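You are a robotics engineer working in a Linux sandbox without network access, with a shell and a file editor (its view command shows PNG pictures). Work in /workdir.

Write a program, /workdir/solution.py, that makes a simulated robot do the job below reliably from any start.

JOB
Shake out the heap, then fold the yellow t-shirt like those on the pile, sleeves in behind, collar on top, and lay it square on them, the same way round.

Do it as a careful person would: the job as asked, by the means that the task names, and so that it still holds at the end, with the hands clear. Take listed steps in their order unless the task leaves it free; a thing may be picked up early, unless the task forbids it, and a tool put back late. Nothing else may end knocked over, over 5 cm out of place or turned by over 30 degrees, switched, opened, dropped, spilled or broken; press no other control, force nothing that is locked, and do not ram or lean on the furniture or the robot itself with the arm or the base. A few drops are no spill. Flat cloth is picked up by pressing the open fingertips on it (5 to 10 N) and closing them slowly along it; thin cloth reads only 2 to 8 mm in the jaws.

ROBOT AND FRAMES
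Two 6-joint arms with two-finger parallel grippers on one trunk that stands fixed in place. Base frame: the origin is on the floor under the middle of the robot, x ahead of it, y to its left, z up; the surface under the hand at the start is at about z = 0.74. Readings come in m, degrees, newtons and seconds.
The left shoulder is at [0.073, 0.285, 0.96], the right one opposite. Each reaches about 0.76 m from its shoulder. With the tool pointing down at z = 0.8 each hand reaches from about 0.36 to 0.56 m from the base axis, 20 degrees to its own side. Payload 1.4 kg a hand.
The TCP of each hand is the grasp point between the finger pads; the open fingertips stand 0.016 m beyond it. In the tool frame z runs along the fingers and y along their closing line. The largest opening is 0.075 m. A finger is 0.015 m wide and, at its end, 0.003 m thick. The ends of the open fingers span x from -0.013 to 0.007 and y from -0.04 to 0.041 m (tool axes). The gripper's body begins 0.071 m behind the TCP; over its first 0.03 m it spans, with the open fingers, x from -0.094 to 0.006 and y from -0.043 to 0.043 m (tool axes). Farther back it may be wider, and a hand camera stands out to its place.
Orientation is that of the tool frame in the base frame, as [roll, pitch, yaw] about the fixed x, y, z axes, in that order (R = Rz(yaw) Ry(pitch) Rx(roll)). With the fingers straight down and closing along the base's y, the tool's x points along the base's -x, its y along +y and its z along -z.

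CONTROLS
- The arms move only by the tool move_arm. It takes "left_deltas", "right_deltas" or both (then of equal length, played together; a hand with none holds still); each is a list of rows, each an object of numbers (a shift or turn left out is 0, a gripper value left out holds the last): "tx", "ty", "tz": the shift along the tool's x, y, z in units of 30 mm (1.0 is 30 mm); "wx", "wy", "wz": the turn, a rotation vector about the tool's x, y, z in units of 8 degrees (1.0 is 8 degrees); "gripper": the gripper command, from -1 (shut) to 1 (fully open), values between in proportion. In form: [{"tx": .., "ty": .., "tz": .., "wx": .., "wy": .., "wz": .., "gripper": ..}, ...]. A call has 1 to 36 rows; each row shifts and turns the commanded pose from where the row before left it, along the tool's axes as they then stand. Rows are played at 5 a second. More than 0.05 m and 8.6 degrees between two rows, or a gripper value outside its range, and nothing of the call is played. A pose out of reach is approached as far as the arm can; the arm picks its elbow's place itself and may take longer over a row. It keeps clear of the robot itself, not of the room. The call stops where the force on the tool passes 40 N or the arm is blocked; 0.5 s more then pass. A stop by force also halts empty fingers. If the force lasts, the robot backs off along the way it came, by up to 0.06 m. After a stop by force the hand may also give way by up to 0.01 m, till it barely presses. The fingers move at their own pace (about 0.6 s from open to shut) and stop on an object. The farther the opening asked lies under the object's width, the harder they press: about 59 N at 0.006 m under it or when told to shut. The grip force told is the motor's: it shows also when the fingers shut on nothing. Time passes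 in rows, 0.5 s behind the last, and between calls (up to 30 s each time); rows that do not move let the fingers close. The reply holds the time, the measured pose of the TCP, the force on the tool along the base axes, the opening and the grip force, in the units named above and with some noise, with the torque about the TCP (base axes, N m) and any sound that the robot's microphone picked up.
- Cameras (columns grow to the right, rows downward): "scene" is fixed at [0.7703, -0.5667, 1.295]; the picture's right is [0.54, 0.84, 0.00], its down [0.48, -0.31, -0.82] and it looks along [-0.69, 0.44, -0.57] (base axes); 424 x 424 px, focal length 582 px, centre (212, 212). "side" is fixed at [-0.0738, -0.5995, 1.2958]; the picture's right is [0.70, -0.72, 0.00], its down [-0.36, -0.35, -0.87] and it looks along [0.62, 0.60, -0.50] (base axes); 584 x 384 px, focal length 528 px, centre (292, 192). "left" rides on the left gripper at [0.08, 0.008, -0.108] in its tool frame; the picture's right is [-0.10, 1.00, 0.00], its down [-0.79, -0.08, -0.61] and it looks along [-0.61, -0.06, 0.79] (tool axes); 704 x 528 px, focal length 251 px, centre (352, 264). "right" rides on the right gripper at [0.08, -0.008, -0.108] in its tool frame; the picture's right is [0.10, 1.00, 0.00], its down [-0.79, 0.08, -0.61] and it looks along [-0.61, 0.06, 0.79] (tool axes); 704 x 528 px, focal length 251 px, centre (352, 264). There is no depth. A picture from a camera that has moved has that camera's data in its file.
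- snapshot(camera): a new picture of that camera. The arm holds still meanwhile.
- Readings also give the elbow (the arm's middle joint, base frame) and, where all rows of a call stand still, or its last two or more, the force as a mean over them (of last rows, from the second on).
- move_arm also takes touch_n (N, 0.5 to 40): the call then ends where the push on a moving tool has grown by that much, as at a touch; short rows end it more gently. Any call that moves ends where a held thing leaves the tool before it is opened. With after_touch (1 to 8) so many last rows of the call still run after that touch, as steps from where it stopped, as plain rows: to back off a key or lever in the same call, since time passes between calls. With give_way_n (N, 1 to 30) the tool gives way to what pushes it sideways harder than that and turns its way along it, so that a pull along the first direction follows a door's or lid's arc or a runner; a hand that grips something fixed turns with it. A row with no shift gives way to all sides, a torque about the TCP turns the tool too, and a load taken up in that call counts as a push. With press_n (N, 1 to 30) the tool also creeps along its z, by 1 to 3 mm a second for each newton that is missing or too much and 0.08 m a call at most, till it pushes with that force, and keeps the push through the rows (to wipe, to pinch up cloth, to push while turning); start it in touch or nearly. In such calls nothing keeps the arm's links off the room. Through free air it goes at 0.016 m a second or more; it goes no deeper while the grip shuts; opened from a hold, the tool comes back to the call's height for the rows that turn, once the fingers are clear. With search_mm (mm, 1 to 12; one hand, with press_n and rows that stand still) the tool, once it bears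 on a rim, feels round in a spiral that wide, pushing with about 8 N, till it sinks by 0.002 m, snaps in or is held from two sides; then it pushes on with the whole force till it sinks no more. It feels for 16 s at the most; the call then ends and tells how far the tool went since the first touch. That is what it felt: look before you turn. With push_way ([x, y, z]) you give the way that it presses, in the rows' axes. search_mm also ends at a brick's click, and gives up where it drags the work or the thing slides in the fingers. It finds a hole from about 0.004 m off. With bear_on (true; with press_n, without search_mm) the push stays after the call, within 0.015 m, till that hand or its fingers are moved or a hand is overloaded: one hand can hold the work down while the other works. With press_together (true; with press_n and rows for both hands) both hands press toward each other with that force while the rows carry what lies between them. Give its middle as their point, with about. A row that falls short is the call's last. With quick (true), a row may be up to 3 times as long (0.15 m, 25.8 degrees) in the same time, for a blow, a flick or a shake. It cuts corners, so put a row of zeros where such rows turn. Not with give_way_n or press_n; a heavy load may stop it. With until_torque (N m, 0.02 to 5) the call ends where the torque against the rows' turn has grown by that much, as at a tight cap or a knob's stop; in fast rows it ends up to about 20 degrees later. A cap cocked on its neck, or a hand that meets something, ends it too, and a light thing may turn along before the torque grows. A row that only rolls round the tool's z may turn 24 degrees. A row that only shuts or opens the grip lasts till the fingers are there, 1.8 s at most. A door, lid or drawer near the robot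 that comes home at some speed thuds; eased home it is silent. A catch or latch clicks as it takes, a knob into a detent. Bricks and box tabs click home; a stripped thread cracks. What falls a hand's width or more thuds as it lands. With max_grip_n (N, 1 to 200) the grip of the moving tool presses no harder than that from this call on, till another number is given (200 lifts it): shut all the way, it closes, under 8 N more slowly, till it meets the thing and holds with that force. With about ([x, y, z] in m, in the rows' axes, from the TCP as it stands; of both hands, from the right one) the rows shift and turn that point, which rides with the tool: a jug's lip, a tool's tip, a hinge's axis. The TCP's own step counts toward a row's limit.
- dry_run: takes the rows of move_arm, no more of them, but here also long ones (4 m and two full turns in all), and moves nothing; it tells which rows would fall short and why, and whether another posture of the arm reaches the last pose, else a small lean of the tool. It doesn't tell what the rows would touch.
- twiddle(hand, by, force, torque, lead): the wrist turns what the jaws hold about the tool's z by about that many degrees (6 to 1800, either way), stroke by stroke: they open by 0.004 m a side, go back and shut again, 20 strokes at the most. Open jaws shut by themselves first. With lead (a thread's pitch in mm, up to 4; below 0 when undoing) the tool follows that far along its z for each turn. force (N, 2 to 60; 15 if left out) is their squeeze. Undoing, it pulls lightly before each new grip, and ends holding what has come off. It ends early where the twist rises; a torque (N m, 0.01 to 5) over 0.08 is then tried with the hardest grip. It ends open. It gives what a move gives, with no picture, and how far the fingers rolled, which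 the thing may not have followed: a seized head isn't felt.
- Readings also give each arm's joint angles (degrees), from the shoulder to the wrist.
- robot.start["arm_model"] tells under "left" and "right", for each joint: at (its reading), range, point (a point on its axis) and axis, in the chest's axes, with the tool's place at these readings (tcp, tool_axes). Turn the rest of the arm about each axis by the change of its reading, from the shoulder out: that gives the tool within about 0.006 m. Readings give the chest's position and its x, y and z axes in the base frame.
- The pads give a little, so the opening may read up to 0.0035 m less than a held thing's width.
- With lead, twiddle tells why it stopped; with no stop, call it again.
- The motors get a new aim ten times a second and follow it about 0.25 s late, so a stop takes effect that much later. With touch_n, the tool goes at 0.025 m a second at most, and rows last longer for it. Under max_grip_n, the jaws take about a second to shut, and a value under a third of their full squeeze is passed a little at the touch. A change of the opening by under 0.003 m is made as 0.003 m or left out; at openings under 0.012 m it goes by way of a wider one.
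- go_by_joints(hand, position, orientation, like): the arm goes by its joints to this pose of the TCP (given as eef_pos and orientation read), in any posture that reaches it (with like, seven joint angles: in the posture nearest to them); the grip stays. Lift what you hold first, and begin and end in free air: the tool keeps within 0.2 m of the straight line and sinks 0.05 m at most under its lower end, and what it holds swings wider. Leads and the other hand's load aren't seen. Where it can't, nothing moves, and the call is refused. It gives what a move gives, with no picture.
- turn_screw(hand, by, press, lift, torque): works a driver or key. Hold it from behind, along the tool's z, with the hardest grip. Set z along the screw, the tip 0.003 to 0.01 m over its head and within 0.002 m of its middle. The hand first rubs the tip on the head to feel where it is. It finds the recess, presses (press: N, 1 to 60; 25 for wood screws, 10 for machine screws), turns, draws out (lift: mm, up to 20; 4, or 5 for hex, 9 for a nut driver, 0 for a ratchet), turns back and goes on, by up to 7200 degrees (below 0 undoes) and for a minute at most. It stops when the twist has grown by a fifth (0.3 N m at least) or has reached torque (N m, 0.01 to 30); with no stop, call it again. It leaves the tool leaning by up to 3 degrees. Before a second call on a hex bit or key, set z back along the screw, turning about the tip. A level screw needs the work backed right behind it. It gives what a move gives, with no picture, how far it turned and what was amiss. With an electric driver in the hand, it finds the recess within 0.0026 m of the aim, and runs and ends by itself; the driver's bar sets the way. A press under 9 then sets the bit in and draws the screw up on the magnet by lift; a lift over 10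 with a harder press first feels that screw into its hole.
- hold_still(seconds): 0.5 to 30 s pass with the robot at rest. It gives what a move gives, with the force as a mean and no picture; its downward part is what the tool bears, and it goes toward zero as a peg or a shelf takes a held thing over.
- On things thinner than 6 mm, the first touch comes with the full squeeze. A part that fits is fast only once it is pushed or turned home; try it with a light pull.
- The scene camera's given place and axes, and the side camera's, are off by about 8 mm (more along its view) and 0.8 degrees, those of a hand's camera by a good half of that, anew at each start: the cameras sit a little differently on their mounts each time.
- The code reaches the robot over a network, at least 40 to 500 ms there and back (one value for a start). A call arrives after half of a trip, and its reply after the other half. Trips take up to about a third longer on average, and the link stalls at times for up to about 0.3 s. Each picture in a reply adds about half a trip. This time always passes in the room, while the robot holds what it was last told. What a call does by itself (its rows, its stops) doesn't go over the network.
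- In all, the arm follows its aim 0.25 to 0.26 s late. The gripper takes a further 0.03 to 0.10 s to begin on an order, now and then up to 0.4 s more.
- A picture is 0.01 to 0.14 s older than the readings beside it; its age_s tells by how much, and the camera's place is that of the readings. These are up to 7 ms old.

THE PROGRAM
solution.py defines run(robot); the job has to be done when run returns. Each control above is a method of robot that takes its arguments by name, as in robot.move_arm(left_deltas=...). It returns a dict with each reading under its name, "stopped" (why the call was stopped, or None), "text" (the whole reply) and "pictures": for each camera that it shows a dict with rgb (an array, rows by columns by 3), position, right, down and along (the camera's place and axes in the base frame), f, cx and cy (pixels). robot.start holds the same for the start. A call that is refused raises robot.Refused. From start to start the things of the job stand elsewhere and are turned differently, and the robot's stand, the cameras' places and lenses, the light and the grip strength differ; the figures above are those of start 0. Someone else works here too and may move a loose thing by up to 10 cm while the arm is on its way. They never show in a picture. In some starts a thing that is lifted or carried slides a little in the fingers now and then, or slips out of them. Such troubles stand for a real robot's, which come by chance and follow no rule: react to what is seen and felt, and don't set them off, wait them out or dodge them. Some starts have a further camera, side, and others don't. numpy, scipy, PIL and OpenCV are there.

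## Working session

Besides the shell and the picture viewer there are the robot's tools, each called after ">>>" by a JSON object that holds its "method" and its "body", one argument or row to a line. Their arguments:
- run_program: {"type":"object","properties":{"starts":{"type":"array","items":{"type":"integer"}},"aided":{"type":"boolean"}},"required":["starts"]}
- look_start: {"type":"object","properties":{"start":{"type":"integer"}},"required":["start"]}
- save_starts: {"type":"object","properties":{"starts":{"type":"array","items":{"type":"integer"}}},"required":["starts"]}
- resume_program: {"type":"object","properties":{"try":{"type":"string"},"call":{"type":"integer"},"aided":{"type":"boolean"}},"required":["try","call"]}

Start 0 reads:
t: 0.0
left_eef_pos: [0.2717, -0.0059, 0.9825]
left_orientation: [-179.9, -0.3, 179.8]
left_wrist_force: [0.4, -0.1, -0.2]
left_wrist_torque: [-0.03, 0.02, 0.03]
left_gripper_width: 0.0751
left_gripper_force: 0.1
left_joint angles: [50.0, 29.3, 0.0, 67.2, 83.7, 89.7, 49.8]
left_elbow: [0.156, 0.1859, 1.1901]
right_eef_pos: [0.2558, -0.2988, 0.9815]
right_orientation: [179.6, -0.1, -179.8]
right_wrist_force: [-0.5, -0.8, 0.3]
right_wrist_torque: [-0.02, -0.01, 0.01]
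right_gripper_width: 0.0751
right_gripper_force: 0.2
right_joint angles: [0.0, -7.0, 0.0, 110.8, 76.3, 89.6, -0.2]
right_elbow: [0.0481, -0.3, 1.2218]
chest position: [-0.0002, -0.0, 0.9599]
chest axes: [[1.0, 0.0004, 0.0], [-0.0004, 1.0, 0.0], [0.0, 0.0, 1.0]]
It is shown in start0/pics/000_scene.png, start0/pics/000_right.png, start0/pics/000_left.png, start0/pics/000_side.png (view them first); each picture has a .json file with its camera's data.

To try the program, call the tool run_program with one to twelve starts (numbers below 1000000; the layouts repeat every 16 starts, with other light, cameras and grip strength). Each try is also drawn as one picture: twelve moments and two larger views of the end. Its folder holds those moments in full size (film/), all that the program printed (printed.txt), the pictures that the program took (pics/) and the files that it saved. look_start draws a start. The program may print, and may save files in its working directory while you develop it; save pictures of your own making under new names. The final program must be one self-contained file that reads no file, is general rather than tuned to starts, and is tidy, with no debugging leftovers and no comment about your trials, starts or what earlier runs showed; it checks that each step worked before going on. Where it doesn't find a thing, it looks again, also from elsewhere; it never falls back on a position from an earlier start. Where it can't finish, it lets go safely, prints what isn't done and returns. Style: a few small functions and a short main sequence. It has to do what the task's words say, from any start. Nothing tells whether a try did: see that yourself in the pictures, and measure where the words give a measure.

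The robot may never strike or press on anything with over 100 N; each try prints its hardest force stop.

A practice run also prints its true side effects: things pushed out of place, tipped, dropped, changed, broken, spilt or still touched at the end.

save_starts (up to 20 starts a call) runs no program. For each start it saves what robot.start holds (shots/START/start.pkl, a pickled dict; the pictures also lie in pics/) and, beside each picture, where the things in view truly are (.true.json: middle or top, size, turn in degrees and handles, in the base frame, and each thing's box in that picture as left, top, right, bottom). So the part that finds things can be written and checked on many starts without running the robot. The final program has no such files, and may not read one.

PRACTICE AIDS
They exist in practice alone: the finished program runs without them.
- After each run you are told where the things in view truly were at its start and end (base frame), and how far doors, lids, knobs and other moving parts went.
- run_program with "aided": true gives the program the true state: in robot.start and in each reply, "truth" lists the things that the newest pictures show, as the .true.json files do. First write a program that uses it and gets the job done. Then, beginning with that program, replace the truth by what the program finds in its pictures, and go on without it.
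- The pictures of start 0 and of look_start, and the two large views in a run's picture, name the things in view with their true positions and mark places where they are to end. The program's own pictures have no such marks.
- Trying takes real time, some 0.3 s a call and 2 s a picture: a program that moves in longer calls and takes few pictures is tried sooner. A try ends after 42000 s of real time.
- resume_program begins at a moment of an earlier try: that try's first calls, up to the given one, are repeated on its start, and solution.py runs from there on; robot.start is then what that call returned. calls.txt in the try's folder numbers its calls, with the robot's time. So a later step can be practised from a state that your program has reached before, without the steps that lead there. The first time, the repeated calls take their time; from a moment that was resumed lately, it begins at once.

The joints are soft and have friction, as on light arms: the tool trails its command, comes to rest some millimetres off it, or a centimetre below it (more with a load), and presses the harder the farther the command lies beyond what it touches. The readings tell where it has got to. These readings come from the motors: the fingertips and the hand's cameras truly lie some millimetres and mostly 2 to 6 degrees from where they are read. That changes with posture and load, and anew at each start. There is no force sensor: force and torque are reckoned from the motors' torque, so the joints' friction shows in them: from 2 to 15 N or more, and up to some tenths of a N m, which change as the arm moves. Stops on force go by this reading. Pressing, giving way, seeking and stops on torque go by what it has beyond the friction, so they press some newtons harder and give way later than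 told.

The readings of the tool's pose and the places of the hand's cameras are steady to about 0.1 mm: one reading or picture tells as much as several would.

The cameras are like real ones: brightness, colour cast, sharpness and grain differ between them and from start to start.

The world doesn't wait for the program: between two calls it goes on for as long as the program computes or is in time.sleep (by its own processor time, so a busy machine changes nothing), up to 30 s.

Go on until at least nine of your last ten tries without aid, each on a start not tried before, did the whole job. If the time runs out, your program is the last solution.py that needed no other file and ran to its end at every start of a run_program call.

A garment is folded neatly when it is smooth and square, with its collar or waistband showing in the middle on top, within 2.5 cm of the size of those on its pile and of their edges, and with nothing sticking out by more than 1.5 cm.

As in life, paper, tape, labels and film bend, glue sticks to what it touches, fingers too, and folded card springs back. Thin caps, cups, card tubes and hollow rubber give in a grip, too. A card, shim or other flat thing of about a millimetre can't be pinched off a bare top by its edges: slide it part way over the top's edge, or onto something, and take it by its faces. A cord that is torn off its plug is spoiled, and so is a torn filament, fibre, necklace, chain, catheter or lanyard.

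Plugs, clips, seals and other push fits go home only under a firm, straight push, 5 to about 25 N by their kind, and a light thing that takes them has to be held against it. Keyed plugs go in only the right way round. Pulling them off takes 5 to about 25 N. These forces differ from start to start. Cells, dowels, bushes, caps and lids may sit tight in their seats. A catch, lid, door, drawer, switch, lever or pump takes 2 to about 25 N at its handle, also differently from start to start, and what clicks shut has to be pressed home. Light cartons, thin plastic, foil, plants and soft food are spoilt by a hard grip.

```bash
cd /workdir; ls -laR . | head -60; cat start0/pics/*.json; nproc; free -g; python3 -V
```

```text
.:
total 16
drwxr-xr-x  4 agent agent 4096 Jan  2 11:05 .
drwxr-xr-x 22 root  root  4096 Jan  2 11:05 ..
drwxr-xr-x  2 agent agent 4096 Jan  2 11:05 pics
drwxr-xr-x  3 agent agent 4096 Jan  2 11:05 start0

./pics:
total 8
drwxr-xr-x 2 agent agent 4096 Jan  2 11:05 .
drwxr-xr-x 4 agent agent 4096 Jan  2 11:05 ..

./start0:
total 12
drwxr-xr-x 3 agent agent 4096 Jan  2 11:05 .
drwxr-xr-x 4 agent agent 4096 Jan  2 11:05 ..
drwxr-xr-x 2 agent agent 4096 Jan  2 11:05 pics

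./start0/pics:
total 1588
drwxr-xr-x 2 agent agent   4096 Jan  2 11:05 .
drwxr-xr-x 3 agent agent   4096 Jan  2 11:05 ..
-rw-r--r-- 1 agent agent    194 Jan  1  1970 000_left.json
-rw-r--r-- 1 agent agent 467225 Jan  1  1970 000_left.png
-rw-r--r-- 1 agent agent    199 Jan  1  1970 000_right.json
-rw-r--r-- 1 agent agent 505654 Jan  1  1970 000_right.png
-rw-r--r-- 1 agent agent    197 Jan  1  1970 000_scene.json
-rw-r--r-- 1 agent agent 271046 Jan  1  1970 000_scene.png
-rw-r--r-- 1 agent agent    200 Jan  1  1970 000_side.json
-rw-r--r-- 1 agent agent 345888 Jan  1  1970 000_side.png
{"position": [0.1933, 0.0035, 1.09], "right": [0.1007, 0.9949, -0.0009], "down": [0.79, -0.0793, 0.608], "along": [0.6049, -0.062, -0.7939], "f": 250.6, "cx": 352.0, "cy": 264.0, "age_s": 0.042}{"position": [0.1756, -0.3072, 1.0903], "right": [-0.1007, 0.9949, 0.0096], "down": [0.7877, 0.0738, 0.6116], "along": [0.6077, 0.0691, -0.7911], "f": 250.6, "cx": 352.0, "cy": 264.0, "age_s": 0.023}{"position": [0.7703, -0.5667, 1.295], "right": [0.5376, 0.8432, 0.0], "down": [0.4801, -0.3061, -0.8221], "along": [-0.6932, 0.4419, -0.5694], "f": 582.5, "cx": 212.0, "cy": 212.0, "age_s": 0.041}{"position": [-0.0738, -0.5995, 1.2958], "right": [0.6982, -0.7159, 0.0], "down": [-0.3583, -0.3494, -0.8658], "along": [0.6198, 0.6045, -0.5005], "f": 527.5, "cx": 292.0, "cy": 192.0, "age_s": 0.028}2
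               total        used        free      shared  buff/cache   available
Mem:               3           0           3           0           0           3
Swap:              0           0           0
Python 3.13.15
```

View /workdir/start0/pics/000_scene.png

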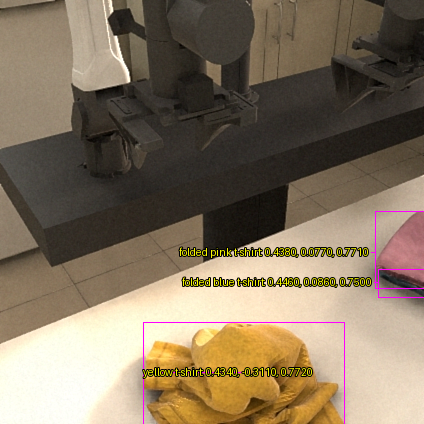

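View /workdir/start0/pics/000_right.png

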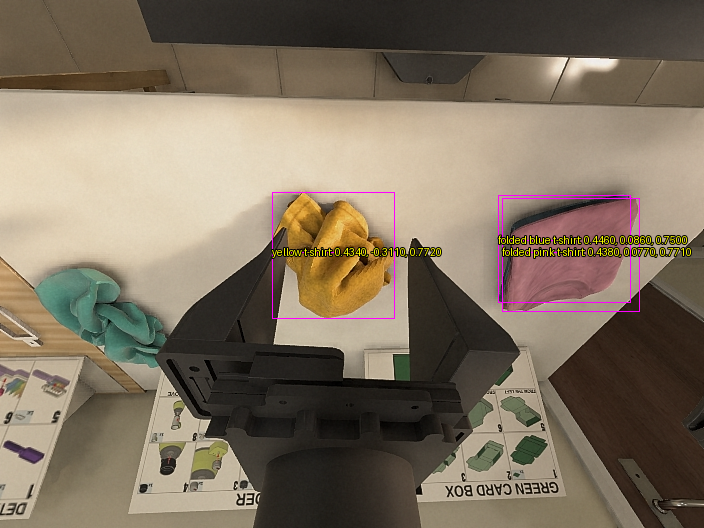

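View /workdir/start0/pics/000_left.png

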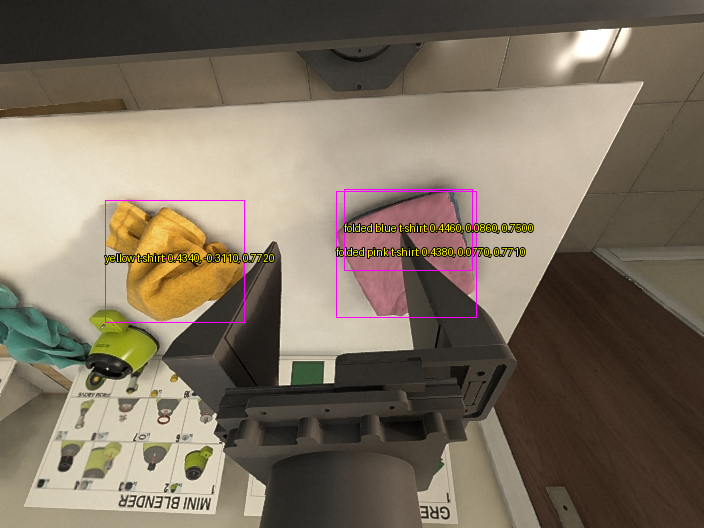

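View /workdir/start0/pics/000_side.png

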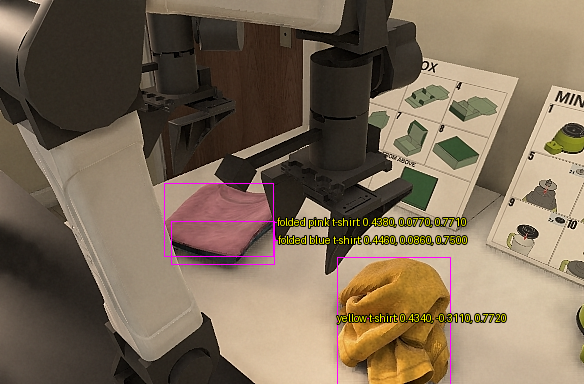

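>>> {"method": "save_starts", "body": {
  "starts": [0,1,2,3,4,5,6,7,8,9,10,11,12,13,14,15]
}}

```text
shots/0: start.pkl, pics/000_scene.true.json, pics/000_right.true.json, pics/000_left.true.json, pics/000_side.true.json
shots/1: start.pkl, pics/000_scene.true.json, pics/000_right.true.json, pics/000_left.true.json, pics/000_side.true.json
shots/2: start.pkl, pics/000_scene.true.json, pics/000_right.true.json, pics/000_left.true.json, pics/000_side.true.json
shots/3: start.pkl, pics/000_scene.true.json, pics/000_right.true.json, pics/000_left.true.json, pics/000_side.true.json
shots/4: start.pkl, pics/000_scene.true.json, pics/000_right.true.json, pics/000_left.true.json, pics/000_side.true.json
shots/5: start.pkl, pics/000_scene.true.json, pics/000_right.true.json, pics/000_left.true.json, pics/000_side.true.json
shots/6: start.pkl, pics/000_scene.true.json, pics/000_right.true.json, pics/000_left.true.json, pics/000_side.true.json
shots/7: start.pkl, pics/000_scene.true.json, pics/000_right.true.json, pics/000_left.true.json, pics/000_side.true.json
shots/8: start.pkl, pics/000_scene.true.json, pics/000_right.true.json, pics/000_left.true.json, pics/000_side.true.json
shots/9: start.pkl, pics/000_scene.true.json, pics/000_right.true.json, pics/000_left.true.json, pics/000_side.true.json
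shots/10: start.pkl, pics/000_scene.true.json, pics/000_right.true.json, pics/000_left.true.json, pics/000_side.true.json
shots/11: start.pkl, pics/000_scene.true.json, pics/000_right.true.json, pics/000_left.true.json, pics/000_side.true.json
shots/12: start.pkl, pics/000_scene.true.json, pics/000_right.true.json, pics/000_left.true.json, pics/000_side.true.json
shots/13: start.pkl, pics/000_scene.true.json, pics/000_right.true.json, pics/000_left.true.json, pics/000_side.true.json
shots/14: start.pkl, pics/000_scene.true.json, pics/000_right.true.json, pics/000_left.true.json, pics/000_side.true.json
shots/15: start.pkl, pics/000_scene.true.json, pics/000_right.true.json, pics/000_left.true.json, pics/000_side.true.json
```

```bash
cd /workdir; ls shots/0 shots/0/pics; cat shots/0/pics/000_right.true.json; echo; python3 -c "
import pickle, numpy as np
s=pickle.load(open('shots/0/start.pkl','rb'))
for k,v in s.items():
    if k=='pictures':
        for c,p in v.items(): print(c,{a:(b if a!='rgb' else b.shape) for a,b in p.items()})
    else: print(k,':',v)
"; pip list 2>/dev/null; which gcc g++ cc clang
```

```text
shots/0:
pics
start.pkl

shots/0/pics:
000_left.json
000_left.png
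000_left.true.json
000_right.json
000_right.png
000_right.true.json
000_scene.json
000_scene.png
000_scene.true.json
000_side.json
000_side.png
000_side.true.json
{"time_s": 0.0, "things": [{"name": "yellow t-shirt", "centre": [0.434, -0.311, 0.772], "corners": [[0.317, -0.358, 0.748], [0.39, -0.409, 0.742], [0.534, -0.24, 0.744], [0.485, -0.21, 0.744]], "top_z": 0.851, "own_corners": [[0.43, -0.232, 0.741], [0.438, -0.304, 0.741], [0.336, -0.36, 0.741], [0.511, -0.256, 0.741]], "lies_open": 0.2, "neck": [0.412, -0.395, 0.745], "box": [272, 192, 394, 318]}, {"name": "folded pink t-shirt", "centre": [0.438, 0.077, 0.771], "size": [0.189, 0.229, 0.021], "yaw": -69.0, "tilt": 0, "foot_top_z": [0.761, 0.782], "box": [502, 198, 639, 311]}, {"name": "folded blue t-shirt", "centre": [0.446, 0.086, 0.75], "size": [0.189, 0.229, 0.021], "yaw": -72.0, "tilt": 0, "foot_top_z": [0.738, 0.762], "box": [498, 195, 630, 302]}]}
stopped : None
text : t: 0.0
left_eef_pos: [0.2717, -0.0059, 0.9825]
left_orientation: [-179.9, -0.3, 179.8]
left_wrist_force: [0.4, -0.1, -0.2]
left_wrist_torque: [-0.03, 0.02, 0.03]
left_gripper_width: 0.0751
left_gripper_force: 0.1
left_joint angles: [50.0, 29.3, 0.0, 67.2, 83.7, 89.7, 49.8]
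left_elbow: [0.156, 0.1859, 1.1901]
right_eef_pos: [0.2558, -0.2988, 0.9815]
right_orientation: [179.6, -0.1, -179.8]
right_wrist_force: [-0.5, -0.8, 0.3]
right_wrist_torque: [-0.02, -0.01, 0.01]
right_gripper_width: 0.0751
right_gripper_force: 0.2
right_joint angles: [0.0, -7.0, 0.0, 110.8, 76.3, 89.6, -0.2]
right_elbow: [0.0481, -0.3, 1.2218]
chest position: [-0.0002, -0.0, 0.9599]
chest axes: [[1.0, 0.0004, 0.0], [-0.0004, 1.0, 0.0], [0.0, 0.0, 1.0]]
t : 0.0
left_eef_pos : [0.2717, -0.0059, 0.9825]
left_orientation : [-179.9, -0.3, 179.8]
left_wrist_force : [0.4, -0.1, -0.2]
left_wrist_torque : [-0.03, 0.02, 0.03]
left_gripper_width : 0.0751
left_gripper_force : 0.1
left_joint angles : [50.0, 29.3, 0.0, 67.2, 83.7, 89.7, 49.8]
left_elbow : [0.156, 0.1859, 1.1901]
right_eef_pos : [0.2558, -0.2988, 0.9815]
right_orientation : [179.6, -0.1, -179.8]
right_wrist_force : [-0.5, -0.8, 0.3]
right_wrist_torque : [-0.02, -0.01, 0.01]
right_gripper_width : 0.0751
right_gripper_force : 0.2
right_joint angles : [0.0, -7.0, 0.0, 110.8, 76.3, 89.6, -0.2]
right_elbow : [0.0481, -0.3, 1.2218]
chest position : [-0.0002, -0.0, 0.9599]
chest axes : [[1.0, 0.0004, 0.0], [-0.0004, 1.0, 0.0], [0.0, 0.0, 1.0]]
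scene {'position': array([ 0.7703, -0.5667,  1.295 ]), 'right': array([0.5376, 0.8432, 0.    ]), 'down': array([ 0.4801, -0.3061, -0.8221]), 'along': array([-0.6932,  0.4419, -0.5694]), 'f': 582.5, 'cx': 212.0, 'cy': 212.0, 'age_s': 0.041, 'rgb': (424, 424, 3)}
right {'position': array([ 0.1756, -0.3072,  1.0903]), 'right': array([-0.1007,  0.9949,  0.0096]), 'down': array([0.7877, 0.0738, 0.6116]), 'along': array([ 0.6077,  0.0691, -0.7911]), 'f': 250.6, 'cx': 352.0, 'cy': 264.0, 'age_s': 0.023, 'rgb': (528, 704, 3)}
left {'position': array([0.1933, 0.0035, 1.09  ]), 'right': array([ 1.007e-01,  9.949e-01, -9.000e-04]), 'down': array([ 0.79  , -0.0793,  0.608 ]), 'along': array([ 0.6049, -0.062 , -0.7939]), 'f': 250.6, 'cx': 352.0, 'cy': 264.0, 'age_s': 0.042, 'rgb': (528, 704, 3)}
side {'position': array([-0.0738, -0.5995,  1.2958]), 'right': array([ 0.6982, -0.7159,  0.    ]), 'down': array([-0.3583, -0.3494, -0.8658]), 'along': array([ 0.6198,  0.6045, -0.5005]), 'f': 527.5, 'cx': 292.0, 'cy': 192.0, 'age_s': 0.028, 'rgb': (384, 584, 3)}
arm_model : {'left': {'at': [50.0, 29.27, 0.0, 67.16, 83.67, 89.66, 49.78], 'range': [[-148.0, 173.0], [-88.0, 118.0], [0.0, 0.0], [2.0, 175.0], [-88.0, 88.0], [2.0, 178.0], [-118.0, 118.0]], 'point': [[0.06, 0.3, -0.0409], [0.0728, 0.2847, 0.0], [0.0728, 0.2847, 0.0], [0.1558, 0.1858, 0.2303], [0.3166, -0.0058, 0.2625], [0.342, -0.036, 0.1884], [0.3164, -0.0058, 0.1532]], 'axis': [[0.0, 0.0, -1.0], [0.766, 0.6428, 0.0], [0.0, 0.0, 0.0], [0.766, 0.6428, 0.0], [0.766, 0.6428, 0.0], [0.6428, -0.766, -0.0017], [0.0056, 0.0025, 1.0]], 'slides': [False, False, False, False, False, False, False], 'tcp': [0.2716, -0.006, 0.0224], 'tool_axes': [[-1.0, 0.0037, 0.0056], [0.0037, 1.0, -0.0025], [-0.0056, -0.0025, -1.0]]}, 'right': {'at': [-0.04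, -6.98, 0.0, 110.79, 76.31, 89.57, -0.19], 'range': [[-148.0, 173.0], [-88.0, 118.0], [0.0, 0.0], [2.0, 175.0], [-88.0, 88.0], [2.0, 178.0], [-118.0, 118.0]], 'point': [[0.06, -0.3, -0.0409], [0.08, -0.3, 0.0], [0.08, -0.3, 0.0], [0.0479, -0.3, 0.262], [0.3002, -0.3001, 0.2618], [0.3395, -0.3002, 0.1878], [0.2999, -0.2999, 0.1525]], 'axis': [[0.0, 0.0, 1.0], [0.0007, 1.0, 0.0], [0.0, 0.0, 0.0], [0.0007, 1.0, 0.0], [0.0007, 1.0, 0.0], [-1.0, 0.0007, 0.002], [-0.002, 0.0076, -1.0]], 'slides': [False, False, False, False, False, False, False], 'tcp': [0.2557, -0.299, 0.0216], 'tool_axes': [[-1.0, -0.0026, 0.002], [-0.0026, 1.0, 0.0076], [-0.002, 0.0076, -1.0]]}}which: no gcc in (/usr/local/sbin:/usr/local/bin:/usr/sbin:/usr/bin:/sbin:/bin)
which: no g++ in (/usr/local/sbin:/usr/local/bin:/usr/sbin:/usr/bin:/sbin:/bin)
which: no cc in (/usr/local/sbin:/usr/local/bin:/usr/sbin:/usr/bin:/sbin:/bin)
which: no clang in (/usr/local/sbin:/usr/local/bin:/usr/sbin:/usr/bin:/sbin:/bin)
```

```bash
cd /workdir; python3 -c "
import json,glob,pickle
for i in range(16):
    d={}
    for f in glob.glob(f'shots/{i}/pics/*.true.json'):
        j=json.load(open(f))
        for t in (j if isinstance(j,list) else j.get('things',j)):
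            d[t['name']]={k:v for k,v in t.items() if k not in('name','box')}
    s=pickle.load(open(f'shots/{i}/start.pkl','rb'))
    print(i,s['left_eef_pos'],s['right_eef_pos'],s['chest position'])
    for k,v in d.items(): print('   ',k,v)
"
```

```text
0 [0.2717, -0.0059, 0.9825] [0.2558, -0.2988, 0.9815] [-0.0002, -0.0, 0.9599]
    yellow t-shirt {'centre': [0.434, -0.311, 0.772], 'corners': [[0.317, -0.358, 0.748], [0.39, -0.409, 0.742], [0.534, -0.24, 0.744], [0.485, -0.21, 0.744]], 'top_z': 0.851, 'own_corners': [[0.43, -0.232, 0.741], [0.438, -0.304, 0.741], [0.336, -0.36, 0.741], [0.511, -0.256, 0.741]], 'lies_open': 0.2, 'neck': [0.412, -0.395, 0.745]}
    folded pink t-shirt {'centre': [0.438, 0.077, 0.771], 'size': [0.189, 0.229, 0.021], 'yaw': -69.0, 'tilt': 0, 'foot_top_z': [0.761, 0.782]}
    folded blue t-shirt {'centre': [0.446, 0.086, 0.75], 'size': [0.189, 0.229, 0.021], 'yaw': -72.0, 'tilt': 0, 'foot_top_z': [0.738, 0.762]}
1 [0.271, -0.0334, 0.9832] [0.2712, -0.4009, 0.982] [-0.0, 0.0002, 0.9599]
    yellow t-shirt {'centre': [0.334, -0.211, 0.772], 'corners': [[0.217, -0.259, 0.748], [0.29, -0.31, 0.742], [0.434, -0.14, 0.744], [0.385, -0.11, 0.744]], 'top_z': 0.851, 'own_corners': [[0.33, -0.132, 0.741], [0.338, -0.204, 0.741], [0.236, -0.26, 0.741], [0.411, -0.156, 0.741]], 'lies_open': 0.2, 'neck': [0.312, -0.295, 0.745]}
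    folded pink t-shirt {'centre': [0.327, 0.176, 0.771], 'size': [0.189, 0.229, 0.021], 'yaw': -118.0, 'tilt': 0, 'foot_top_z': [0.761, 0.782]}
    folded blue t-shirt {'centre': [0.336, 0.18, 0.75], 'size': [0.189, 0.229, 0.021], 'yaw': -121.0, 'tilt': 0, 'foot_top_z': [0.738, 0.762]}
    mini blender base {'centre': [0.539, -0.453, 0.782], 'size': [0.12, 0.162, 0.084], 'yaw': -90.0, 'tilt': 0, 'foot_top_z': [0.74, 0.824]}
    hair towel {'centre': [0.502, -0.661, 0.761], 'corners': [[0.363, -0.607, 0.778], [0.404, -0.756, 0.753], [0.61, -0.674, 0.777], [0.624, -0.58, 0.757]], 'top_z': 0.81, 'own_corners': [[0.578, -0.585, 0.743], [0.51, -0.642, 0.743], [0.363, -0.607, 0.778], [0.466, -0.784, 0.746]], 'lies_open': 0.28}
2 [0.3036, 0.3, 0.9825] [0.3223, -0.4234, 0.9836] [0.0002, 0.0, 0.9599]
    yellow t-shirt {'centre': [0.362, -0.358, 0.774], 'corners': [[0.269, -0.357, 0.747], [0.353, -0.462, 0.747], [0.482, -0.352, 0.751], [0.39, -0.252, 0.742]], 'top_z': 0.857, 'own_corners': [[0.318, -0.351, 0.741], [0.368, -0.331, 0.742], [0.478, -0.349, 0.741], [0.322, -0.416, 0.741]], 'lies_open': 0.18, 'neck': [0.392, -0.359, 0.796]}
    folded pink t-shirt {'centre': [0.338, 0.029, 0.771], 'size': [0.189, 0.229, 0.021], 'yaw': -109.0, 'tilt': 0, 'foot_top_z': [0.761, 0.782]}
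    folded blue t-shirt {'centre': [0.347, 0.031, 0.75], 'size': [0.189, 0.229, 0.021], 'yaw': -112.0, 'tilt': 0, 'foot_top_z': [0.738, 0.762]}
    mini blender base {'centre': [0.589, -0.603, 0.782], 'size': [0.12, 0.162, 0.084], 'yaw': -90.0, 'tilt': 0, 'foot_top_z': [0.74, 0.824]}
3 [0.2699, -0.0165, 0.9826] [0.3001, -0.4434, 0.9815] [-0.0, -0.0001, 0.9601]
    yellow t-shirt {'centre': [0.384, -0.311, 0.772], 'corners': [[0.267, -0.359, 0.748], [0.34, -0.41, 0.742], [0.484, -0.24, 0.744], [0.435, -0.21, 0.744]], 'top_z': 0.851, 'own_corners': [[0.38, -0.232, 0.741], [0.388, -0.304, 0.741], [0.286, -0.36, 0.741], [0.461, -0.256, 0.741]], 'lies_open': 0.2, 'neck': [0.362, -0.395, 0.745]}
    folded pink t-shirt {'centre': [0.329, 0.084, 0.771], 'size': [0.189, 0.229, 0.021], 'yaw': -102.0, 'tilt': 0, 'foot_top_z': [0.761, 0.782]}
    folded blue t-shirt {'centre': [0.339, 0.082, 0.75], 'size': [0.189, 0.229, 0.021], 'yaw': -104.0, 'tilt': 0, 'foot_top_z': [0.738, 0.762]}
    mini blender base {'centre': [0.589, -0.553, 0.782], 'size': [0.12, 0.162, 0.084], 'yaw': -90.0, 'tilt': 0, 'foot_top_z': [0.74, 0.824]}
4 [0.3047, 0.2986, 0.9827] [0.2834, -0.3786, 0.9841] [-0.0, 0.0001, 0.96]
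    yellow t-shirt {'centre': [0.362, -0.358, 0.774], 'corners': [[0.269, -0.357, 0.747], [0.353, -0.462, 0.747], [0.482, -0.352, 0.751], [0.39, -0.252, 0.742]], 'top_z': 0.857, 'own_corners': [[0.318, -0.351, 0.741], [0.368, -0.331, 0.742], [0.478, -0.349, 0.741], [0.322, -0.416, 0.741]], 'lies_open': 0.18, 'neck': [0.392, -0.359, 0.796]}
    folded pink t-shirt {'centre': [0.341, 0.036, 0.771], 'size': [0.189, 0.229, 0.021], 'yaw': -106.0, 'tilt': 0, 'foot_top_z': [0.761, 0.782]}
    folded blue t-shirt {'centre': [0.351, 0.037, 0.75], 'size': [0.189, 0.229, 0.021], 'yaw': -109.0, 'tilt': 0, 'foot_top_z': [0.738, 0.762]}
    mini blender base {'centre': [0.589, -0.603, 0.782], 'size': [0.12, 0.162, 0.084], 'yaw': -90.0, 'tilt': 0, 'foot_top_z': [0.74, 0.824]}
5 [0.2723, -0.0452, 0.9844] [0.2663, -0.3941, 0.9839] [0.0001, -0.0, 0.9601]
    yellow t-shirt {'centre': [0.312, -0.308, 0.774], 'corners': [[0.219, -0.307, 0.747], [0.303, -0.412, 0.747], [0.432, -0.302, 0.751], [0.34, -0.202, 0.742]], 'top_z': 0.857, 'own_corners': [[0.268, -0.301, 0.741], [0.318, -0.281, 0.742], [0.428, -0.299, 0.741], [0.272, -0.366, 0.741]], 'lies_open': 0.18, 'neck': [0.342, -0.309, 0.796]}
    folded pink t-shirt {'centre': [0.381, 0.074, 0.771], 'size': [0.189, 0.229, 0.021], 'yaw': -94.0, 'tilt': 0, 'foot_top_z': [0.761, 0.782]}
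    folded blue t-shirt {'centre': [0.391, 0.073, 0.75], 'size': [0.189, 0.229, 0.021], 'yaw': -96.0, 'tilt': 0, 'foot_top_z': [0.738, 0.762]}
    mini blender base {'centre': [0.539, -0.553, 0.782], 'size': [0.12, 0.162, 0.084], 'yaw': -90.0, 'tilt': 0, 'foot_top_z': [0.74, 0.824]}
6 [0.3056, 0.3022, 0.9821] [0.2852, -0.3228, 0.9818] [0.0001, -0.0001, 0.96]
    yellow t-shirt {'centre': [0.366, -0.305, 0.772], 'corners': [[0.266, -0.376, 0.744], [0.315, -0.406, 0.744], [0.483, -0.257, 0.748], [0.41, -0.206, 0.742]], 'top_z': 0.851, 'own_corners': [[0.37, -0.384, 0.741], [0.362, -0.312, 0.741], [0.464, -0.255, 0.741], [0.289, -0.36, 0.741]], 'lies_open': 0.21, 'neck': [0.388, -0.221, 0.745]}
    folded pink t-shirt {'centre': [0.34, 0.098, 0.771], 'size': [0.189, 0.229, 0.021], 'yaw': -97.0, 'tilt': 0, 'foot_top_z': [0.761, 0.782]}
    folded blue t-shirt {'centre': [0.35, 0.094, 0.75], 'size': [0.189, 0.229, 0.021], 'yaw': -100.0, 'tilt': 0, 'foot_top_z': [0.738, 0.762]}
    mini blender base {'centre': [0.589, -0.553, 0.782], 'size': [0.12, 0.162, 0.084], 'yaw': -90.0, 'tilt': 0, 'foot_top_z': [0.74, 0.824]}
7 [0.2697, -0.0343, 0.9838] [0.2673, -0.3795, 0.9817] [0.0002, -0.0002, 0.96]
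    yellow t-shirt {'centre': [0.334, -0.311, 0.772], 'corners': [[0.217, -0.359, 0.748], [0.29, -0.41, 0.742], [0.434, -0.24, 0.744], [0.385, -0.21, 0.744]], 'top_z': 0.851, 'own_corners': [[0.33, -0.232, 0.741], [0.338, -0.304, 0.741], [0.236, -0.36, 0.741], [0.411, -0.256, 0.741]], 'lies_open': 0.2, 'neck': [0.312, -0.395, 0.745]}
    folded pink t-shirt {'centre': [0.296, 0.096, 0.771], 'size': [0.189, 0.229, 0.021], 'yaw': -79.0, 'tilt': 0, 'foot_top_z': [0.761, 0.782]}
    folded blue t-shirt {'centre': [0.306, 0.108, 0.75], 'size': [0.189, 0.229, 0.021], 'yaw': -81.0, 'tilt': 0, 'foot_top_z': [0.738, 0.762]}
    mini blender base {'centre': [0.539, -0.553, 0.782], 'size': [0.12, 0.162, 0.084], 'yaw': -90.0, 'tilt': 0, 'foot_top_z': [0.74, 0.824]}
8 [0.2696, -0.0339, 0.9848] [0.3082, -0.3485, 0.984] [-0.0002, -0.0, 0.9601]
    yellow t-shirt {'centre': [0.338, -0.308, 0.774], 'corners': [[0.218, -0.314, 0.751], [0.31, -0.414, 0.742], [0.431, -0.309, 0.747], [0.347, -0.204, 0.747]], 'top_z': 0.857, 'own_corners': [[0.382, -0.315, 0.741], [0.332, -0.335, 0.742], [0.222, -0.317, 0.741], [0.378, -0.25, 0.741]], 'lies_open': 0.18, 'neck': [0.308, -0.307, 0.796]}
    folded pink t-shirt {'centre': [0.312, 0.086, 0.771], 'size': [0.189, 0.229, 0.021], 'yaw': -96.0, 'tilt': 0, 'foot_top_z': [0.761, 0.782]}
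    folded blue t-shirt {'centre': [0.322, 0.083, 0.75], 'size': [0.189, 0.229, 0.021], 'yaw': -99.0, 'tilt': 0, 'foot_top_z': [0.738, 0.762]}
    mini blender base {'centre': [0.539, -0.553, 0.782], 'size': [0.12, 0.162, 0.084], 'yaw': -90.0, 'tilt': 0, 'foot_top_z': [0.74, 0.824]}
9 [0.2724, -0.0206, 0.983] [0.295, -0.3581, 0.9818] [-0.0, -0.0, 0.9599]
    yellow t-shirt {'centre': [0.334, -0.211, 0.772], 'corners': [[0.217, -0.259, 0.748], [0.29, -0.31, 0.742], [0.434, -0.14, 0.744], [0.385, -0.11, 0.744]], 'top_z': 0.851, 'own_corners': [[0.33, -0.132, 0.741], [0.338, -0.204, 0.741], [0.236, -0.26, 0.741], [0.411, -0.156, 0.741]], 'lies_open': 0.2, 'neck': [0.312, -0.295, 0.745]}
    folded pink t-shirt {'centre': [0.382, 0.174, 0.771], 'size': [0.189, 0.229, 0.021], 'yaw': -65.0, 'tilt': 0, 'foot_top_z': [0.761, 0.782]}
    folded blue t-shirt {'centre': [0.39, 0.18, 0.75], 'size': [0.189, 0.229, 0.021], 'yaw': -68.0, 'tilt': 0, 'foot_top_z': [0.738, 0.762]}
    mini blender base {'centre': [0.539, -0.453, 0.782], 'size': [0.12, 0.162, 0.084], 'yaw': -90.0, 'tilt': 0, 'foot_top_z': [0.74, 0.824]}
    hair towel {'centre': [0.502, -0.661, 0.761], 'corners': [[0.363, -0.607, 0.778], [0.404, -0.756, 0.753], [0.61, -0.674, 0.777], [0.624, -0.58, 0.757]], 'top_z': 0.81, 'own_corners': [[0.578, -0.585, 0.743], [0.51, -0.642, 0.743], [0.363, -0.607, 0.778], [0.466, -0.784, 0.746]], 'lies_open': 0.28}
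10 [0.273, -0.0266, 0.9854] [0.2722, -0.4204, 0.984] [0.0001, 0.0001, 0.9601]
    yellow t-shirt {'centre': [0.388, -0.258, 0.774], 'corners': [[0.268, -0.264, 0.751], [0.36, -0.364, 0.742], [0.481, -0.259, 0.747], [0.397, -0.154, 0.747]], 'top_z': 0.857, 'own_corners': [[0.432, -0.265, 0.741], [0.382, -0.285, 0.742], [0.272, -0.267, 0.741], [0.428, -0.2, 0.741]], 'lies_open': 0.18, 'neck': [0.358, -0.257, 0.796]}
    folded pink t-shirt {'centre': [0.364, 0.12, 0.771], 'size': [0.189, 0.229, 0.021], 'yaw': -58.0, 'tilt': 0, 'foot_top_z': [0.761, 0.782]}
    folded blue t-shirt {'centre': [0.37, 0.125, 0.75], 'size': [0.189, 0.229, 0.021], 'yaw': -60.0, 'tilt': 0, 'foot_top_z': [0.738, 0.762]}
    mini blender base {'centre': [0.589, -0.503, 0.782], 'size': [0.12, 0.162, 0.084], 'yaw': -90.0, 'tilt': 0, 'foot_top_z': [0.74, 0.824]}
11 [0.2732, 0.0003, 0.9826] [0.3083, -0.3809, 0.9816] [-0.0, -0.0001, 0.9601]
    yellow t-shirt {'centre': [0.366, -0.305, 0.772], 'corners': [[0.266, -0.376, 0.744], [0.315, -0.406, 0.744], [0.483, -0.257, 0.748], [0.41, -0.206, 0.742]], 'top_z': 0.851, 'own_corners': [[0.37, -0.384, 0.741], [0.362, -0.312, 0.741], [0.464, -0.256, 0.741], [0.289, -0.36, 0.741]], 'lies_open': 0.21, 'neck': [0.388, -0.221, 0.745]}
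    folded pink t-shirt {'centre': [0.358, 0.084, 0.771], 'size': [0.189, 0.229, 0.021], 'yaw': -99.0, 'tilt': 0, 'foot_top_z': [0.761, 0.782]}
    folded blue t-shirt {'centre': [0.367, 0.081, 0.75], 'size': [0.189, 0.229, 0.021], 'yaw': -102.0, 'tilt': 0, 'foot_top_z': [0.738, 0.762]}
    mini blender base {'centre': [0.589, -0.553, 0.782], 'size': [0.12, 0.162, 0.084], 'yaw': -90.0, 'tilt': 0, 'foot_top_z': [0.74, 0.824]}
12 [0.274, -0.0056, 0.9824] [0.3006, -0.4566, 0.9811] [0.0, 0.0, 0.96]
    yellow t-shirt {'centre': [0.334, -0.311, 0.772], 'corners': [[0.217, -0.359, 0.748], [0.29, -0.41, 0.742], [0.434, -0.24, 0.744], [0.385, -0.21, 0.744]], 'top_z': 0.851, 'own_corners': [[0.33, -0.232, 0.741], [0.338, -0.304, 0.741], [0.236, -0.36, 0.741], [0.411, -0.256, 0.741]], 'lies_open': 0.2, 'neck': [0.312, -0.395, 0.745]}
    folded pink t-shirt {'centre': [0.32, 0.077, 0.771], 'size': [0.189, 0.229, 0.021], 'yaw': -108.0, 'tilt': 0, 'foot_top_z': [0.761, 0.782]}
    folded blue t-shirt {'centre': [0.329, 0.079, 0.75], 'size': [0.189, 0.229, 0.021], 'yaw': -111.0, 'tilt': 0, 'foot_top_z': [0.738, 0.762]}
    mini blender base {'centre': [0.539, -0.553, 0.782], 'size': [0.12, 0.162, 0.084], 'yaw': -90.0, 'tilt': 0, 'foot_top_z': [0.74, 0.824]}
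    hair towel {'centre': [0.502, -0.761, 0.761], 'corners': [[0.363, -0.707, 0.778], [0.404, -0.856, 0.753], [0.61, -0.774, 0.777], [0.624, -0.68, 0.757]], 'top_z': 0.81, 'own_corners': [[0.578, -0.685, 0.743], [0.51, -0.742, 0.743], [0.363, -0.707, 0.778], [0.466, -0.884, 0.746]], 'lies_open': 0.28}
    leaflet {'centre': [0.724, -0.518, 0.873], 'size': [0.42, 0.193, 0.265], 'yaw': -90.0, 'tilt': 0, 'foot_top_z': [0.74, 1.005]}
13 [0.3062, 0.2985, 1.0132] [0.2976, -0.3584, 1.0135] [-0.0001, -0.0, 0.96]
    yellow t-shirt {'centre': [0.312, -0.208, 0.774], 'corners': [[0.219, -0.207, 0.747], [0.303, -0.312, 0.747], [0.432, -0.202, 0.751], [0.34, -0.102, 0.742]], 'top_z': 0.857, 'own_corners': [[0.268, -0.201, 0.741], [0.318, -0.181, 0.742], [0.428, -0.199, 0.741], [0.272, -0.266, 0.741]], 'lies_open': 0.18, 'neck': [0.342, -0.209, 0.796]}
    folded pink t-shirt {'centre': [0.361, 0.183, 0.771], 'size': [0.189, 0.229, 0.021], 'yaw': -85.0, 'tilt': 0, 'foot_top_z': [0.761, 0.782]}
    folded blue t-shirt {'centre': [0.373, 0.191, 0.75], 'size': [0.189, 0.229, 0.021], 'yaw': -88.0, 'tilt': 0, 'foot_top_z': [0.738, 0.762]}
    mini blender base {'centre': [0.539, -0.453, 0.782], 'size': [0.12, 0.162, 0.084], 'yaw': -90.0, 'tilt': 0, 'foot_top_z': [0.74, 0.824]}
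    hair towel {'centre': [0.502, -0.661, 0.761], 'corners': [[0.363, -0.607, 0.778], [0.404, -0.756, 0.753], [0.61, -0.674, 0.777], [0.624, -0.58, 0.757]], 'top_z': 0.81, 'own_corners': [[0.578, -0.585, 0.743], [0.51, -0.642, 0.743], [0.363, -0.607, 0.778], [0.466, -0.784, 0.746]], 'lies_open': 0.28}
14 [0.2717, -0.0101, 0.9824] [0.31, -0.3358, 0.9816] [0.0001, -0.0001, 0.9602]
    yellow t-shirt {'centre': [0.366, -0.355, 0.772], 'corners': [[0.266, -0.426, 0.744], [0.315, -0.456, 0.744], [0.483, -0.307, 0.748], [0.41, -0.256, 0.742]], 'top_z': 0.851, 'own_corners': [[0.37, -0.434, 0.741], [0.362, -0.362, 0.741], [0.464, -0.306, 0.741], [0.289, -0.41, 0.741]], 'lies_open': 0.21, 'neck': [0.388, -0.271, 0.745]}
    folded pink t-shirt {'centre': [0.361, 0.026, 0.771], 'size': [0.189, 0.229, 0.021], 'yaw': -105.0, 'tilt': 0, 'foot_top_z': [0.761, 0.782]}
    folded blue t-shirt {'centre': [0.371, 0.026, 0.75], 'size': [0.189, 0.229, 0.021], 'yaw': -108.0, 'tilt': 0, 'foot_top_z': [0.738, 0.762]}
    mini blender base {'centre': [0.589, -0.603, 0.782], 'size': [0.12, 0.162, 0.084], 'yaw': -90.0, 'tilt': 0, 'foot_top_z': [0.74, 0.824]}
15 [0.2742, -0.0307, 0.9854] [0.3251, -0.3744, 0.984] [-0.0001, 0.0002, 0.96]
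    yellow t-shirt {'centre': [0.312, -0.308, 0.774], 'corners': [[0.219, -0.307, 0.747], [0.303, -0.412, 0.747], [0.432, -0.302, 0.751], [0.34, -0.202, 0.742]], 'top_z': 0.857, 'own_corners': [[0.268, -0.301, 0.741], [0.318, -0.281, 0.742], [0.428, -0.299, 0.741], [0.272, -0.366, 0.741]], 'lies_open': 0.18, 'neck': [0.342, -0.309, 0.796]}
    folded pink t-shirt {'centre': [0.328, 0.091, 0.771], 'size': [0.189, 0.229, 0.021], 'yaw': -103.0, 'tilt': 0, 'foot_top_z': [0.761, 0.782]}
    folded blue t-shirt {'centre': [0.338, 0.09, 0.75], 'size': [0.189, 0.229, 0.021], 'yaw': -106.0, 'tilt': 0, 'foot_top_z': [0.738, 0.762]}
    mini blender base {'centre': [0.539, -0.553, 0.782], 'size': [0.12, 0.162, 0.084], 'yaw': -90.0, 'tilt': 0, 'foot_top_z': [0.74, 0.824]}
    leaflet {'centre': [0.724, -0.518, 0.873], 'size': [0.42, 0.193, 0.265], 'yaw': -90.0, 'tilt': 0, 'foot_top_z': [0.74, 1.005]}
```

```bash
cd /workdir; mkdir -p dev; python3 -c "
import numpy, scipy, cv2, PIL; print(numpy.__version__, scipy.__version__, cv2.__version__, PIL.__version__)
import importlib
for m in ['numba','torch','sklearn','matplotlib','mujoco','skimage','jax']:
    try: importlib.import_module(m); print(m,'ok')
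    except Exception as e: print(m,'no')
"
cat > dev/mont.py <<'E'
import sys, cv2, numpy as np
def mont(files,out,cols=4,w=480,labels=None):
    ims=[]
    for i,f in enumerate(files):
        im=cv2.imread(f) if isinstance(f,str) else f
        h=int(im.shape[0]*w/im.shape[1]); im=cv2.resize(im,(w,h),interpolation=cv2.INTER_AREA)
        lab=labels[i] if labels else (f[-28:] if isinstance(f,str) else str(i))
        cv2.putText(im,lab,(3,14),0,0.45,(0,0,0),3);cv2.putText(im,lab,(3,14),0,0.45,(0,255,255),1)
        ims.append(im)
    H=max(i.shape[0] for i in ims)
    ims=[np.pad(i,((0,H-i.shape[0]),(0,0),(0,0))) for i in ims]
    while len(ims)%cols: ims.append(np.zeros_like(ims[0]))
    cv2.imwrite(out,np.vstack([np.hstack(ims[i:i+cols]) for i in range(0,len(ims),cols)]))
if __name__=='__main__':
    mont(sys.argv[4:],sys.argv[1],int(sys.argv[2]),int(sys.argv[3]))
E
python3 dev/mont.py dev/m1.png 4 480 $(for i in $(seq 0 15); do echo shots/$i/pics/000_right.png; done)
python3 dev/mont.py dev/m2.png 4 400 $(for i in $(seq 0 15); do echo shots/$i/pics/000_scene.png; done)
```

```text
2.3.5 1.16.1 4.12.0 12.3.0
numba no
torch no
sklearn no
matplotlib no
mujoco ok
skimage no
jax no
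```

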